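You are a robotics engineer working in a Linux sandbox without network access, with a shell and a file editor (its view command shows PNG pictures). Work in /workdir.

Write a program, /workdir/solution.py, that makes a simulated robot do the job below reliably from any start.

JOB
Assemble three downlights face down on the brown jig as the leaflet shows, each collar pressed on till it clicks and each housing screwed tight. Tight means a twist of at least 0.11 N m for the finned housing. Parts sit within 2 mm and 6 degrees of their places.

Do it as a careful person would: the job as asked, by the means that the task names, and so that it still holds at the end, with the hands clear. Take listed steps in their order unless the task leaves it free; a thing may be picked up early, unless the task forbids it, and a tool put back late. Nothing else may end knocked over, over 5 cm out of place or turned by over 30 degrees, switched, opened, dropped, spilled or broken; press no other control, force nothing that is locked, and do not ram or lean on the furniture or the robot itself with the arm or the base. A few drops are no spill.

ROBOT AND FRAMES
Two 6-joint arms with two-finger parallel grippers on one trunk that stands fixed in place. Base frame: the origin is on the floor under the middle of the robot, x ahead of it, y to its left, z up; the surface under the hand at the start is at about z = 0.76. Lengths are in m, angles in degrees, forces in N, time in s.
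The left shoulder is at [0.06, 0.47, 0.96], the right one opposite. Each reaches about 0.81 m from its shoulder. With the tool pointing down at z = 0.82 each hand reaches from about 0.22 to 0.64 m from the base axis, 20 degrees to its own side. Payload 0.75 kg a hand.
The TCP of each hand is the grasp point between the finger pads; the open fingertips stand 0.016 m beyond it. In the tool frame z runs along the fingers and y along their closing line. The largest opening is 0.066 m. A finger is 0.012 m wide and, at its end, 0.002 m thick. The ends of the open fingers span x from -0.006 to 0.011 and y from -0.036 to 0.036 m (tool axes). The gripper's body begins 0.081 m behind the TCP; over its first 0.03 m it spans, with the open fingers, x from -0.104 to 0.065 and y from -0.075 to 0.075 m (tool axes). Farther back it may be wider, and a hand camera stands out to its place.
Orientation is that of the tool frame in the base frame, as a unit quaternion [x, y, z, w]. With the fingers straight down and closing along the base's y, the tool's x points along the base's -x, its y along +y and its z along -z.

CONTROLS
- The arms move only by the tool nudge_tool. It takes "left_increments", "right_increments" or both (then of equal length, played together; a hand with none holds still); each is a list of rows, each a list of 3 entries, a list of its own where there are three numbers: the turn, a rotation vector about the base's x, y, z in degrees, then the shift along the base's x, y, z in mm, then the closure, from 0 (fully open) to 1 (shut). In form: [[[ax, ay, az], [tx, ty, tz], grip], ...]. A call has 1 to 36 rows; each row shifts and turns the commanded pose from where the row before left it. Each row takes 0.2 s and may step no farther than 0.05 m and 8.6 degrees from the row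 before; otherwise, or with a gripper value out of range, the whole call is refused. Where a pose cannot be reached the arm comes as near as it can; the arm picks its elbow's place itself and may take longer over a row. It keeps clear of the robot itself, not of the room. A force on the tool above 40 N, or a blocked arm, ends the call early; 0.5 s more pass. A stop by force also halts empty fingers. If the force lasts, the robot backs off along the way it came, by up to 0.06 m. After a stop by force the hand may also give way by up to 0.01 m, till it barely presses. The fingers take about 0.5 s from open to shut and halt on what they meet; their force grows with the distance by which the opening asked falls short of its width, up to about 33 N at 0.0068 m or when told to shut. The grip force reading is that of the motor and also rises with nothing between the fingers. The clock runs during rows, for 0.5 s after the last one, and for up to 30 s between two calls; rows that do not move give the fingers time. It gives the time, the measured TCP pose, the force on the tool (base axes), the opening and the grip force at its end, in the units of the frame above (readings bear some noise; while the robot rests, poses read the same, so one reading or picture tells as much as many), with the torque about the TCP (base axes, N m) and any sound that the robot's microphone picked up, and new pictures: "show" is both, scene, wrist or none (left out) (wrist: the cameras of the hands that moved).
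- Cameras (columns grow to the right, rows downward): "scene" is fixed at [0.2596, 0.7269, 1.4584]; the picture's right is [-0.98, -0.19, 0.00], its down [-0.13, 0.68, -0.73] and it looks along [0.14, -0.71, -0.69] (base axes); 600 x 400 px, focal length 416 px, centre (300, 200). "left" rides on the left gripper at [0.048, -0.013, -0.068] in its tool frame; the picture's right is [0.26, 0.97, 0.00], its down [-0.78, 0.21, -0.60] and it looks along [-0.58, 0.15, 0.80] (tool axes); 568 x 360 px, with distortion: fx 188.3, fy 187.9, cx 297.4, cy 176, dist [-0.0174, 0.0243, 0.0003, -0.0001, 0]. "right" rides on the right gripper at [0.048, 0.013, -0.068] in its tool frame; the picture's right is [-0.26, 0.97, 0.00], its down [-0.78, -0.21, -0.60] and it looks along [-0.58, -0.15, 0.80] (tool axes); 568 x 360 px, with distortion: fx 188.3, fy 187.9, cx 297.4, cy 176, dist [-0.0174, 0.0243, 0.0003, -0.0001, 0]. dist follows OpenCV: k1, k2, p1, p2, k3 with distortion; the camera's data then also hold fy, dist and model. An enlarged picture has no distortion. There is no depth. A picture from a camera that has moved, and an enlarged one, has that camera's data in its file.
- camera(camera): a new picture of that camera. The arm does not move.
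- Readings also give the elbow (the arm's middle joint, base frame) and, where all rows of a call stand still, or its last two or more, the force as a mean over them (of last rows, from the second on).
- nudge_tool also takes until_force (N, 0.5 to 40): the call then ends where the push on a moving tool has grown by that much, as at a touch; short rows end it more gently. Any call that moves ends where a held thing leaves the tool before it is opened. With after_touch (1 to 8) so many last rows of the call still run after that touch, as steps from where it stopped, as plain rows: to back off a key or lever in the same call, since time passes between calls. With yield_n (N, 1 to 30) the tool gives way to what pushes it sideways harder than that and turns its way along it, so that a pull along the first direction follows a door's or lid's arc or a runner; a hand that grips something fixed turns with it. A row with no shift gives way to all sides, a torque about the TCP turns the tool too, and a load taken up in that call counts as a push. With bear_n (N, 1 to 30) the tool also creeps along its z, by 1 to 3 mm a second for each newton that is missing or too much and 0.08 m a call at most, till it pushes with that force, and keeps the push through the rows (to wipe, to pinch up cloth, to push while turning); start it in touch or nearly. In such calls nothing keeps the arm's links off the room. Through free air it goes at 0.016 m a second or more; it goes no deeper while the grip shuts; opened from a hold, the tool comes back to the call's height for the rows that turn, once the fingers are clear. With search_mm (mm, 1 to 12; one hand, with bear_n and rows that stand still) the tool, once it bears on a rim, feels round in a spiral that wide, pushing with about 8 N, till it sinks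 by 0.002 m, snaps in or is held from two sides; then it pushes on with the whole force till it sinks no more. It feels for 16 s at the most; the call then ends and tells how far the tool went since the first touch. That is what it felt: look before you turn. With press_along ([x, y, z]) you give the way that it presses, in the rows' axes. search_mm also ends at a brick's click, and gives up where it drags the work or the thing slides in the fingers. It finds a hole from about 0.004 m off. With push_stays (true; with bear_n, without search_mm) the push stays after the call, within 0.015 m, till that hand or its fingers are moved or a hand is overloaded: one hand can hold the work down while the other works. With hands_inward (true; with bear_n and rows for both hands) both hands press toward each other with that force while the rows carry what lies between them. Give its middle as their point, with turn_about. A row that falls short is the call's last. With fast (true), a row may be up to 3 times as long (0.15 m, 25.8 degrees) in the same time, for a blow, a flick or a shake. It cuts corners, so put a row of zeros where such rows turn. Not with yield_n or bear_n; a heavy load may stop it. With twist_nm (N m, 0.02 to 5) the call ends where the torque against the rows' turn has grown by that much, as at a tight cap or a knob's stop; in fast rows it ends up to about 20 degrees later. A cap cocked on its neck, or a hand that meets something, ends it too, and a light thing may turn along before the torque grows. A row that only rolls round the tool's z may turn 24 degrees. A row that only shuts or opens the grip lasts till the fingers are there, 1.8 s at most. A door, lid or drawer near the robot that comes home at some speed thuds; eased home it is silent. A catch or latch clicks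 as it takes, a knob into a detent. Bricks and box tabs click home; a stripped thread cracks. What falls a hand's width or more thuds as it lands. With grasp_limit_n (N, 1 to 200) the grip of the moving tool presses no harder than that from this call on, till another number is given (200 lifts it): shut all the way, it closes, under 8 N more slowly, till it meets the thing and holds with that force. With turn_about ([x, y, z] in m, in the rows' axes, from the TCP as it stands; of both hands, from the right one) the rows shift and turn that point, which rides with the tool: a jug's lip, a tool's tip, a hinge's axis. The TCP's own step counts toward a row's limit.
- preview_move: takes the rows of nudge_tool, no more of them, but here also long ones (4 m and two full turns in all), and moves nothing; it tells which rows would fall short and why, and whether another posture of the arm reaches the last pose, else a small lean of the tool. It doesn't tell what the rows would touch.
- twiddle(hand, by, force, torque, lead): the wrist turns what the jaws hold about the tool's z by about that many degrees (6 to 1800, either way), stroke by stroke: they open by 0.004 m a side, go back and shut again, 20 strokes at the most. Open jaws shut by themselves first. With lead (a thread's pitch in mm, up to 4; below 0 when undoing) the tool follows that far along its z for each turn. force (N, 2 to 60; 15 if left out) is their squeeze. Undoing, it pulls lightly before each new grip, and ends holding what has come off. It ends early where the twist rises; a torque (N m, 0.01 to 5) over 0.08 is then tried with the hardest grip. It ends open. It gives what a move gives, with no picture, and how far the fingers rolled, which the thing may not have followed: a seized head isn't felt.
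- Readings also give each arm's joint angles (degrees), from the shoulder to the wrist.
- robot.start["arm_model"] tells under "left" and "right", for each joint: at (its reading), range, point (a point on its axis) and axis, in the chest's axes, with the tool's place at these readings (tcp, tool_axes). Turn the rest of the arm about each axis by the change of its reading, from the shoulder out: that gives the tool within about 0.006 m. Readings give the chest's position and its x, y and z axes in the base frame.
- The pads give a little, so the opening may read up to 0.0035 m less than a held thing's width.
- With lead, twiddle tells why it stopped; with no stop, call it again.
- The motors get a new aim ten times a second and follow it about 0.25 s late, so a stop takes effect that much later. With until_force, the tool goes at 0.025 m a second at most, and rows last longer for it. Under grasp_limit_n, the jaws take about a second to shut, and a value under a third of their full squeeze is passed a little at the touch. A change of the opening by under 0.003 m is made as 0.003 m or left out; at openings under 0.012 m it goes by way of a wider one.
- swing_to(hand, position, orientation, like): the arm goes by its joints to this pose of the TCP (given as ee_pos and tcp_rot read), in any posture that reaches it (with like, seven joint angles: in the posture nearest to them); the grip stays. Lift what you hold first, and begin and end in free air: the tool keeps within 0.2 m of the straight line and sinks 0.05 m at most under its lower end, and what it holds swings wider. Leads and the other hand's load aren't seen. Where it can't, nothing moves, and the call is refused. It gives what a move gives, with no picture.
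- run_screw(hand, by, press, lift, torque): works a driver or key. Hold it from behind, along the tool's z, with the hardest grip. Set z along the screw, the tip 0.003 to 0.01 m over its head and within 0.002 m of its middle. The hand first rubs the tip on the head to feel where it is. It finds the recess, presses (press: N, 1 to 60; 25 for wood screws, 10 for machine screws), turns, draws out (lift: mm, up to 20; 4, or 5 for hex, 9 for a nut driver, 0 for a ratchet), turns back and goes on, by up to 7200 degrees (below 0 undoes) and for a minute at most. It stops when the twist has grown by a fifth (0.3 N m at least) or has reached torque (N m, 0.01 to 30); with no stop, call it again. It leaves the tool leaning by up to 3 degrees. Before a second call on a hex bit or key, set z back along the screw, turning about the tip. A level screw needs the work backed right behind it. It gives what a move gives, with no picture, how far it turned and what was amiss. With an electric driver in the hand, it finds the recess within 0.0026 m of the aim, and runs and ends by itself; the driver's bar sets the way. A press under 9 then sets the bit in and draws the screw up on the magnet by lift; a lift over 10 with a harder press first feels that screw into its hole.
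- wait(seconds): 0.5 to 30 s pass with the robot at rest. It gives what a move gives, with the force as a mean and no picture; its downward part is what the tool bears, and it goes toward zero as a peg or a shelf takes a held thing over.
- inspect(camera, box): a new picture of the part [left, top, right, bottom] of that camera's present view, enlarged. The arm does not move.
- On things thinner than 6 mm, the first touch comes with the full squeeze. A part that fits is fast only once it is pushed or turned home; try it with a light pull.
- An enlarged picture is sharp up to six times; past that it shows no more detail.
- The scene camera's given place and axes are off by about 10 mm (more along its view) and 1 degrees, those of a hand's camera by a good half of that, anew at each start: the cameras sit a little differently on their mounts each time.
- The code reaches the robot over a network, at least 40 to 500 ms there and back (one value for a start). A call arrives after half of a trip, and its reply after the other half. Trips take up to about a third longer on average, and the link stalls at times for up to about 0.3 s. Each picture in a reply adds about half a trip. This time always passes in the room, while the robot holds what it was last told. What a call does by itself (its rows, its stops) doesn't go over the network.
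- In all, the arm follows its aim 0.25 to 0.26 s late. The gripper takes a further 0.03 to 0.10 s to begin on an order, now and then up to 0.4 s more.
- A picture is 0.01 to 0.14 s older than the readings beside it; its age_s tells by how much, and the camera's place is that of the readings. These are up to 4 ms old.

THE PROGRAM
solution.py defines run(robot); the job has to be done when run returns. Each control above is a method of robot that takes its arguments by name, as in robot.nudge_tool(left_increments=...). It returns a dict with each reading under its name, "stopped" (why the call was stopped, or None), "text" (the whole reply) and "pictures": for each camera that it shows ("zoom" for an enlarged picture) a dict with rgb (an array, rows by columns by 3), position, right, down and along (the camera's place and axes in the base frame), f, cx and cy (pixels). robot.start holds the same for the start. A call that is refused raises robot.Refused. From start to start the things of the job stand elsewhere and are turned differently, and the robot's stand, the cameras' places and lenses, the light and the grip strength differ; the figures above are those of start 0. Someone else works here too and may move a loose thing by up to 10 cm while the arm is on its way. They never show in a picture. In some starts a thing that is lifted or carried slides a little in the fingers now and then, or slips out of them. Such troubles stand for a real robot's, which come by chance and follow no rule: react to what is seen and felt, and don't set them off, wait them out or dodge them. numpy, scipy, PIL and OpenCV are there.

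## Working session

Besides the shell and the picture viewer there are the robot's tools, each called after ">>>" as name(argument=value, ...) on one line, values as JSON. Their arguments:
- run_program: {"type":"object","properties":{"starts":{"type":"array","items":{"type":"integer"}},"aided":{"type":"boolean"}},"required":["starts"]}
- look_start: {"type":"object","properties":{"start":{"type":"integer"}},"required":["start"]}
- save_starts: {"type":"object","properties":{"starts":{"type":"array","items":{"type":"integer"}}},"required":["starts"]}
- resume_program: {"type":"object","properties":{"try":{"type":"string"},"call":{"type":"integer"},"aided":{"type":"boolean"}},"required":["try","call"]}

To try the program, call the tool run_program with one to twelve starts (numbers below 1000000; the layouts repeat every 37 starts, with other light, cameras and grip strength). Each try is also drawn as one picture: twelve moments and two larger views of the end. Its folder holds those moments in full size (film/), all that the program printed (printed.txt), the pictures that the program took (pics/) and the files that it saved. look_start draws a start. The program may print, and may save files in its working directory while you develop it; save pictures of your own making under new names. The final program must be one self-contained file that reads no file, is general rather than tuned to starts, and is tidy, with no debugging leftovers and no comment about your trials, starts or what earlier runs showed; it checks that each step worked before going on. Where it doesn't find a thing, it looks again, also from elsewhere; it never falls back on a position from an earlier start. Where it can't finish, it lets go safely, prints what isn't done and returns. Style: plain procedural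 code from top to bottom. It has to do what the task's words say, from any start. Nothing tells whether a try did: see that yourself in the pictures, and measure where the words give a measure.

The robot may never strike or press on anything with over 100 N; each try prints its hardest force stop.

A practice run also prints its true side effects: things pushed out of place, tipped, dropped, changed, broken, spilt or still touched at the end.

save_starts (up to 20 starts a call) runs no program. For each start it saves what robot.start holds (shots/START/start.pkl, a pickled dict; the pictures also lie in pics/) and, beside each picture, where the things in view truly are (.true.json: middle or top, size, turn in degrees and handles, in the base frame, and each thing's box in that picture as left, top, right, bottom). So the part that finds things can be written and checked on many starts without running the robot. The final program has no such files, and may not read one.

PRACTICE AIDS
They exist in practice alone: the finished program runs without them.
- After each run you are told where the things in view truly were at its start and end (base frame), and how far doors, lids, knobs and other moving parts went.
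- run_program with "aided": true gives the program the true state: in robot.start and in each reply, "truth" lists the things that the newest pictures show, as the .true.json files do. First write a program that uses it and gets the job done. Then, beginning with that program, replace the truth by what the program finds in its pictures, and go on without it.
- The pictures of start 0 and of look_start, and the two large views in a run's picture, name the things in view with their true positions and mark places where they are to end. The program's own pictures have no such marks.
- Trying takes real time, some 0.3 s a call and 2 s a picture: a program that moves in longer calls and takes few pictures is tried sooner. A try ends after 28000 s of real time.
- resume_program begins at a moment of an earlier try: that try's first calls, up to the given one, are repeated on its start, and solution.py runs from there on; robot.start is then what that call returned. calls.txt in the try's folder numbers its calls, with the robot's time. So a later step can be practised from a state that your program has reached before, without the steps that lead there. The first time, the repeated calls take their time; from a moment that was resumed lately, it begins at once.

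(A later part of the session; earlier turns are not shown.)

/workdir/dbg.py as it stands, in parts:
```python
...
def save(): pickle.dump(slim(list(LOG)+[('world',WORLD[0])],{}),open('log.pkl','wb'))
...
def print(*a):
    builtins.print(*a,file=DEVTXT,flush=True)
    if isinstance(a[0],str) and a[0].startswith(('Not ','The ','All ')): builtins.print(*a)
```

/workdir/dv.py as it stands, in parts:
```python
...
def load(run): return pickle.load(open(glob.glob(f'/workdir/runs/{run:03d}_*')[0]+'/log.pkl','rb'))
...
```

```bash
cd /workdir && awk '$1>=208 && $1<=246' runs/083_start1114/calls.txt | awk '{printf "%s:%s%s ",$1,$2,substr($4,1,1)}'; echo; python3 - <<'EOF'
import glob,json
L=[l.split() for l in open('/workdir/runs/083_start1114/calls.txt') if l[0].isdigit()]
ins=[int(l[0]) for l in L if l[3]=='inspect']
fs=sorted(glob.glob('/workdir/runs/083_start1114/pics/*_zoom.json'),key=lambda f:int(f.split('/')[-1].split('_')[0]))
print(len(ins),len(fs))
for c,f in zip(ins,fs):
    if 208<=c<=246: print(c,f.split('/')[-1],json.load(open(f))['position'])
EOF
grep -n "^bowl" -A9 runs/084_start1114/dev.txt | cut -c1-130 | grep -v "fetch\|base\|held" | head -40
```

```text
208:447.4i 209:450.2n 210:450.6i 211:456.2n 212:458.2n 213:458.6i 214:461.1n 215:461.5i 216:463.8n 217:464.9n 218:466.2s 219:470.5n 220:472.3n 221:472.7i 222:476.1n 223:477.3s 224:478.7n 225:480.6n 226:486.1n 227:490.8n 228:492.8n 229:493.3i 230:496.0n 231:496.5i 232:498.7n 233:500.8n 234:502.6n 235:504.3n 236:506.2n 237:508.0n 238:509.9n 239:512.0n 240:514.0n 241:515.3n 242:519.5n 243:520.0i 244:522.9n 245:523.3i 246:527.8n 
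181 181
208 245_zoom.json [0.3112, 0.1467, 1.031]
210 247_zoom.json [0.4639, 0.1478, 1.0274]
213 250_zoom.json [0.4548, 0.2767, 0.8922]
215 253_zoom.json [0.4558, 0.2761, 0.8731]
221 259_zoom.json [0.2903, 0.0411, 0.875]
229 268_zoom.json [0.2891, -0.022, 0.8938]
231 270_zoom.json [0.2892, -0.0213, 0.8708]
243 283_zoom.json [0.428, -0.2485, 0.9022]
245 285_zoom.json [0.4282, -0.2484, 0.8919]
79:bowl [0.28 0.28 0.76] left 4.0 [-40. -60.   0.] [0.32 0.01 0.76] t=350.9 call=168 cpu=71
82-   width 0.0311 [ 0.43 -0.57 -0.55 -0.16 -0.14 -0.21]
84-   set down [-0.2  -1.05  0.34] tipped 0
85:bowl [0.32 0.01 0.76] right 0.0 [60. 40.  0.] None t=392.2 call=183 cpu=73
88-   width 0.0311 [-0.2  -0.54 -1.17 -0.19 -0.09 -0.13]
89-   hover [-0.32 -1.36 -1.49]
94-   aim [-0.86 -0.53 16.52]
--
101:bowl [0.45 0.22 0.76] left 4.0 [-30. -60.   0.] [0.32 0.01 0.76] t=429.6 call=201 cpu=77
104-   width 0.0303 [ 0.18 -0.51 -0.67 -0.1  -0.09 -0.12]
106-   set down [-0.41 -1.17  0.32] tipped 0
107:bowl [0.32 0.01 0.76] right 0.0 [60. 30.  0.] None t=465.1 call=216 cpu=78
110-   width 0.0303 [-0.84 -0.45 -0.49 -0.29  0.09  0.06]
111-   hover [-0.32 -1.7  -0.55]
116-   aim [ 0.04 -0.9  17.  ]
--
123:bowl [0.62 0.34 0.76] left 4.1 [-10. -50.  21.] None t=502.7 call=234 cpu=79
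126-   width 0.0307 [ 1.06 -0.63  0.3  -0.05  0.01  0.19]
127-   hover [-0.37 -1.08 -0.43]
132-   aim [-0.1  -0.49 18.6 ]
```

```bash
cd /workdir && python3 - <<'EOF'
from PIL import Image
import glob,json
ims=[('083_start1114',n) for n in (253,259,270,283)]
L=[l.split() for l in open('/workdir/runs/075_start1077/calls.txt') if l[0].isdigit()]
ins=[int(l[0]) for l in L if l[3]=='inspect']
fs=sorted(glob.glob('/workdir/runs/075_start1077/pics/*_zoom.json'),key=lambda f:int(f.split('/')[-1].split('_')[0]))
for c,f in zip(ins,fs):
    if 166<=c<=182: print(c,f.split('/')[-1],json.load(open(f))['position']); 
print(' '.join(f"{l[0]}:{l[1]}{l[3][0]}" for l in L[166:182]))
sel=[int(f.split('/')[-1].split('_')[0]) for c,f in zip(ins,fs) if 166<=c<=182]
ims+=[('075_start1077',n) for n in sel[-2:]]
im=Image.new('RGB',(379*3,240*2))
for i,(r,n) in enumerate(ims): im.paste(Image.open(f'/workdir/runs/{r}/pics/{n}_zoom.png').resize((379,240)),(i%3*379,i//3*240))
im.save('/workdir/v/m.png')
EOF
```

```text
166 195_zoom.json [0.2355, 0.3018, 0.8948]
168 197_zoom.json [0.2357, 0.299, 0.8747]
174 203_zoom.json [0.2907, 0.0397, 0.874]
182 212_zoom.json [0.2866, -0.0203, 0.8947]
167:297.5n 168:297.6i 169:299.4n 170:300.3n 171:301.7s 172:305.5n 173:307.0n 174:307.1i 175:310.1n 176:310.9s 177:312.0n 178:313.6n 179:319.2n 180:323.8n 181:325.4n 182:325.6i
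```

View /workdir/v/m.png

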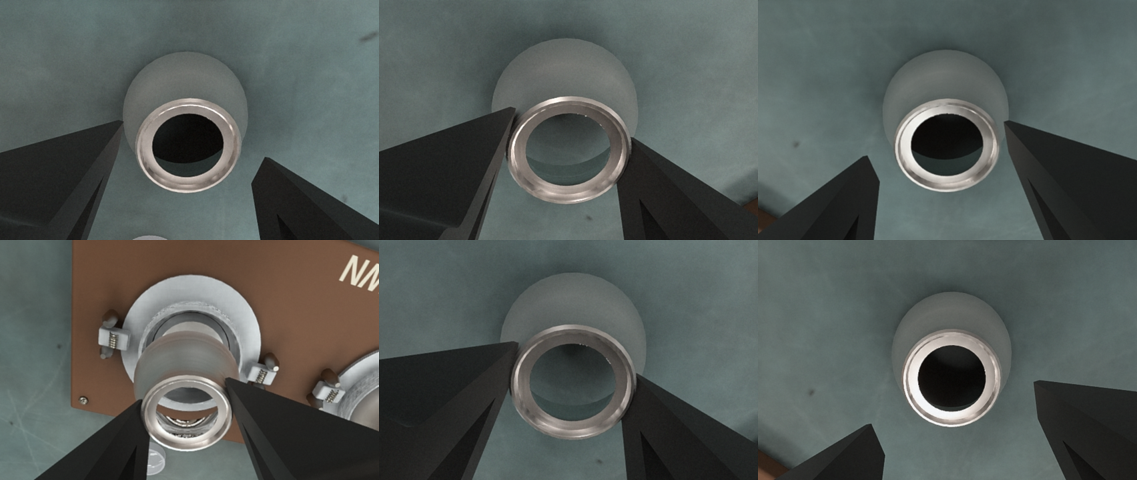

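```bash
cd /workdir && cmp solution.py old/final_e.py && echo "final in place" && grep -n "^import\|^from\|^class\|open(" solution.py; grep -n -i "#.*\(trial\|debug\|todo\|earlier run\)" solution.py
```

```text
final in place
2:import cv2
3:import numpy as np
4:from scipy.optimize import least_squares
5:from scipy.spatial.transform import Rotation
```

>>> run_program(starts=[731204,88017,412350])

```text
start 731204: the program ran to its end; ended at 1504 s after 741 calls; force stops 0; side effects: none; picture: runs/085_start731204/film.png
truly, at the start (base frame, m): trim ring middle [0.333, 0.337, 0.766], turned 169.0 degrees; small bowl middle [0.35, 0.528, 0.773], turned 28.0 degrees; spot lens middle [0.317, -0.029, 0.765], turned 161.0 degrees; led module middle [0.316, -0.082, 0.765], turned -71.0 degrees; trim ring middle [0.331, 0.217, 0.766], turned -145.0 degrees; small bowl middle [0.337, 0.448, 0.773], turned -8.0 degrees; spot lens middle [0.259, 0.101, 0.765], turned 125.0 degrees; led module middle [0.503, -0.118, 0.765], turned -6.0 degrees; trim ring middle [0.53, 0.308, 0.766], turned -71.0 degrees; small bowl middle [0.435, 0.425, 0.773], turned 152.0 degrees; spot lens middle [0.313, 0.068, 0.765], turned 137.0 degrees; led module middle [0.617, -0.004, 0.765], turned 145.0 degrees; small collar middle [0.537, -0.313, 0.771], turned -78.0 degrees; finned housing middle [0.404, -0.359, 0.791], turned 105.0 degrees; small collar middle [0.38, -0.078, 0.771], turned -149.0 degrees; finned housing middle [0.357, -0.255, 0.791], turned -123.0 degrees
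truly, at the end (base frame, m): trim ring middle [0.47, 0.075, 0.778], turned 91.0 degrees; small bowl middle [0.47, 0.19, 0.788], turned -12.0 degrees; trim ring middle [0.47, -0.04, 0.778], turned -91.0 degrees; small bowl middle [0.47, -0.04, 0.788], turned -73.0 degrees; led module middle [0.47, 0.074, 0.817], turned -7.0 degrees; trim ring middle [0.47, 0.191, 0.778], turned -91.0 degrees; small bowl middle [0.47, 0.075, 0.788], turned 112.0 degrees; spot lens middle [0.471, -0.04, 0.804], turned -173.0 degrees; small collar middle [0.47, -0.04, 0.805], turned -49.0 degrees; finned housing middle [0.47, 0.191, 0.806], turned -9.0 degrees; small collar middle [0.47, 0.19, 0.805], turned -89.0 degrees; finned housing middle [0.47, -0.04, 0.806], turned 65.0 degrees; small collar middle [0.47, 0.075, 0.805], turned 8.0 degrees; finned housing middle [0.47, 0.075, 0.806], turned 110.0 degrees
The lens is missing and is looked for.
All three downlights are assembled.

start 88017: the program ran to its end; ended at 1370 s after 661 calls; force stops 0; side effects: none; picture: runs/085_start88017/film.png
truly, at the start (base frame, m): trim ring middle [0.297, 0.186, 0.766], turned -158.0 degrees; small bowl middle [0.331, 0.398, 0.773], turned -43.0 degrees; led module middle [0.561, 0.021, 0.765], turned 51.0 degrees; trim ring middle [0.414, 0.209, 0.766], turned -106.0 degrees; small bowl middle [0.381, 0.321, 0.773], turned -173.0 degrees; spot lens middle [0.25, -0.066, 0.765], turned 168.0 degrees; led module middle [0.256, -0.457, 0.765], turned -18.0 degrees; trim ring middle [0.533, 0.174, 0.766], turned -70.0 degrees; small bowl middle [0.546, 0.332, 0.773], turned -18.0 degrees; led module middle [0.295, -0.319, 0.765], turned -153.0 degrees;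 small collar middle [0.267, -0.212, 0.771], turned 163.0 degrees; finned housing middle [0.27, -0.529, 0.791], turned 14.0 degrees; small collar middle [0.349, -0.141, 0.771], turned 72.0 degrees; finned housing middle [0.405, -0.421, 0.791], turned 92.0 degrees; small collar middle [0.686, -0.321, 0.771], turned -43.0 degrees; finned housing middle [0.494, -0.508, 0.791], turned 34.0 degrees
truly, at the end (base frame, m): trim ring middle [0.47, -0.126, 0.778], turned 91.0 degrees; small bowl middle [0.47, -0.125, 0.788], turned -114.0 degrees; led module middle [0.469, -0.01, 0.817], turned 43.0 degrees; trim ring middle [0.47, -0.24, 0.778], turned -90.0 degrees; small bowl middle [0.47, -0.24, 0.788], turned 114.0 degrees; spot lens middle [0.471, -0.125, 0.804], turned 148.0 degrees; trim ring middle [0.47, -0.011, 0.778], turned -89.0 degrees; small bowl middle [0.47, -0.01, 0.788], turned -77.0 degrees; led module middle [0.471, -0.125, 0.817], turned -144.0 degrees; small collar middle [0.47, -0.125, 0.805], turned 151.0 degrees; finned housing middle [0.47, -0.24, 0.806], turned -125.0 degrees; small collar middle [0.47, -0.24, 0.805], turned 49.0 degrees; finned housing middle [0.47, -0.126, 0.806], turned -58.0 degrees; finned housing middle [0.47, -0.011, 0.806], turned -96.0 degrees; wide downlight housing middle [0.659, 0.472, 0.777], turned -90.0 degrees
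All three downlights are assembled.

start 412350: the program ran to its end; ended at 1299 s after 692 calls; force stops 0; side effects: none; picture: runs/085_start412350/film.png
truly, at the start (base frame, m): trim ring middle [0.304, 0.281, 0.766], turned -103.0 degrees; small bowl middle [0.448, 0.485, 0.773], turned 99.0 degrees; spot lens middle [0.281, -0.234, 0.765], turned 144.0 degrees; led module middle [0.562, -0.123, 0.765], turned -156.0 degrees; trim ring middle [0.404, 0.253, 0.766], turned -91.0 degrees; small bowl middle [0.485, 0.374, 0.773], turned -25.0 degrees; led module middle [0.331, -0.096, 0.765], turned -116.0 degrees; trim ring middle [0.318, 0.054, 0.766], turned 151.0 degrees; small bowl middle [0.577, 0.235, 0.773], turned 175.0 degrees; led module middle [0.647, -0.205, 0.765], turned -167.0 degrees; small collar middle [0.383, -0.259, 0.771], turned -89.0 degrees; finned housing middle [0.29, -0.35, 0.791], turned -43.0 degrees; small collar middle [0.72, -0.233, 0.771], turned -22.0 degrees; finned housing middle [0.415, -0.353, 0.791], turned -81.0 degrees; small collar middle [0.5, -0.304, 0.771], turned -107.0 degrees; finned housing middle [0.536, -0.374, 0.791], turned -91.0 degrees
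truly, at the end (base frame, m): trim ring middle [0.47, -0.025, 0.778], turned -91.0 degrees; small bowl middle [0.47, -0.14, 0.788], turned -5.0 degrees; trim ring middle [0.47, 0.09, 0.778], turned -89.0 degrees; led module middle [0.47, -0.141, 0.817], turned -141.0 degrees; trim ring middle [0.47, -0.14, 0.778], turned 89.0 degrees; small bowl middle [0.47, -0.025, 0.788], turned 144.0 degrees; small collar middle [0.47, -0.14, 0.805], turned -83.0 degrees; finned housing middle [0.47, 0.09, 0.806], turned -153.0 degrees; finned housing middle [0.47, -0.14, 0.806], turned 119.0 degrees; small collar middle [0.47, -0.025, 0.805], turned -38.0 degrees; finned housing middle [0.47, -0.025, 0.806], turned 129.0 degrees; wide downlight housing middle [0.659, 0.572, 0.777], turned -90.0 degrees
All three downlights are assembled.
```

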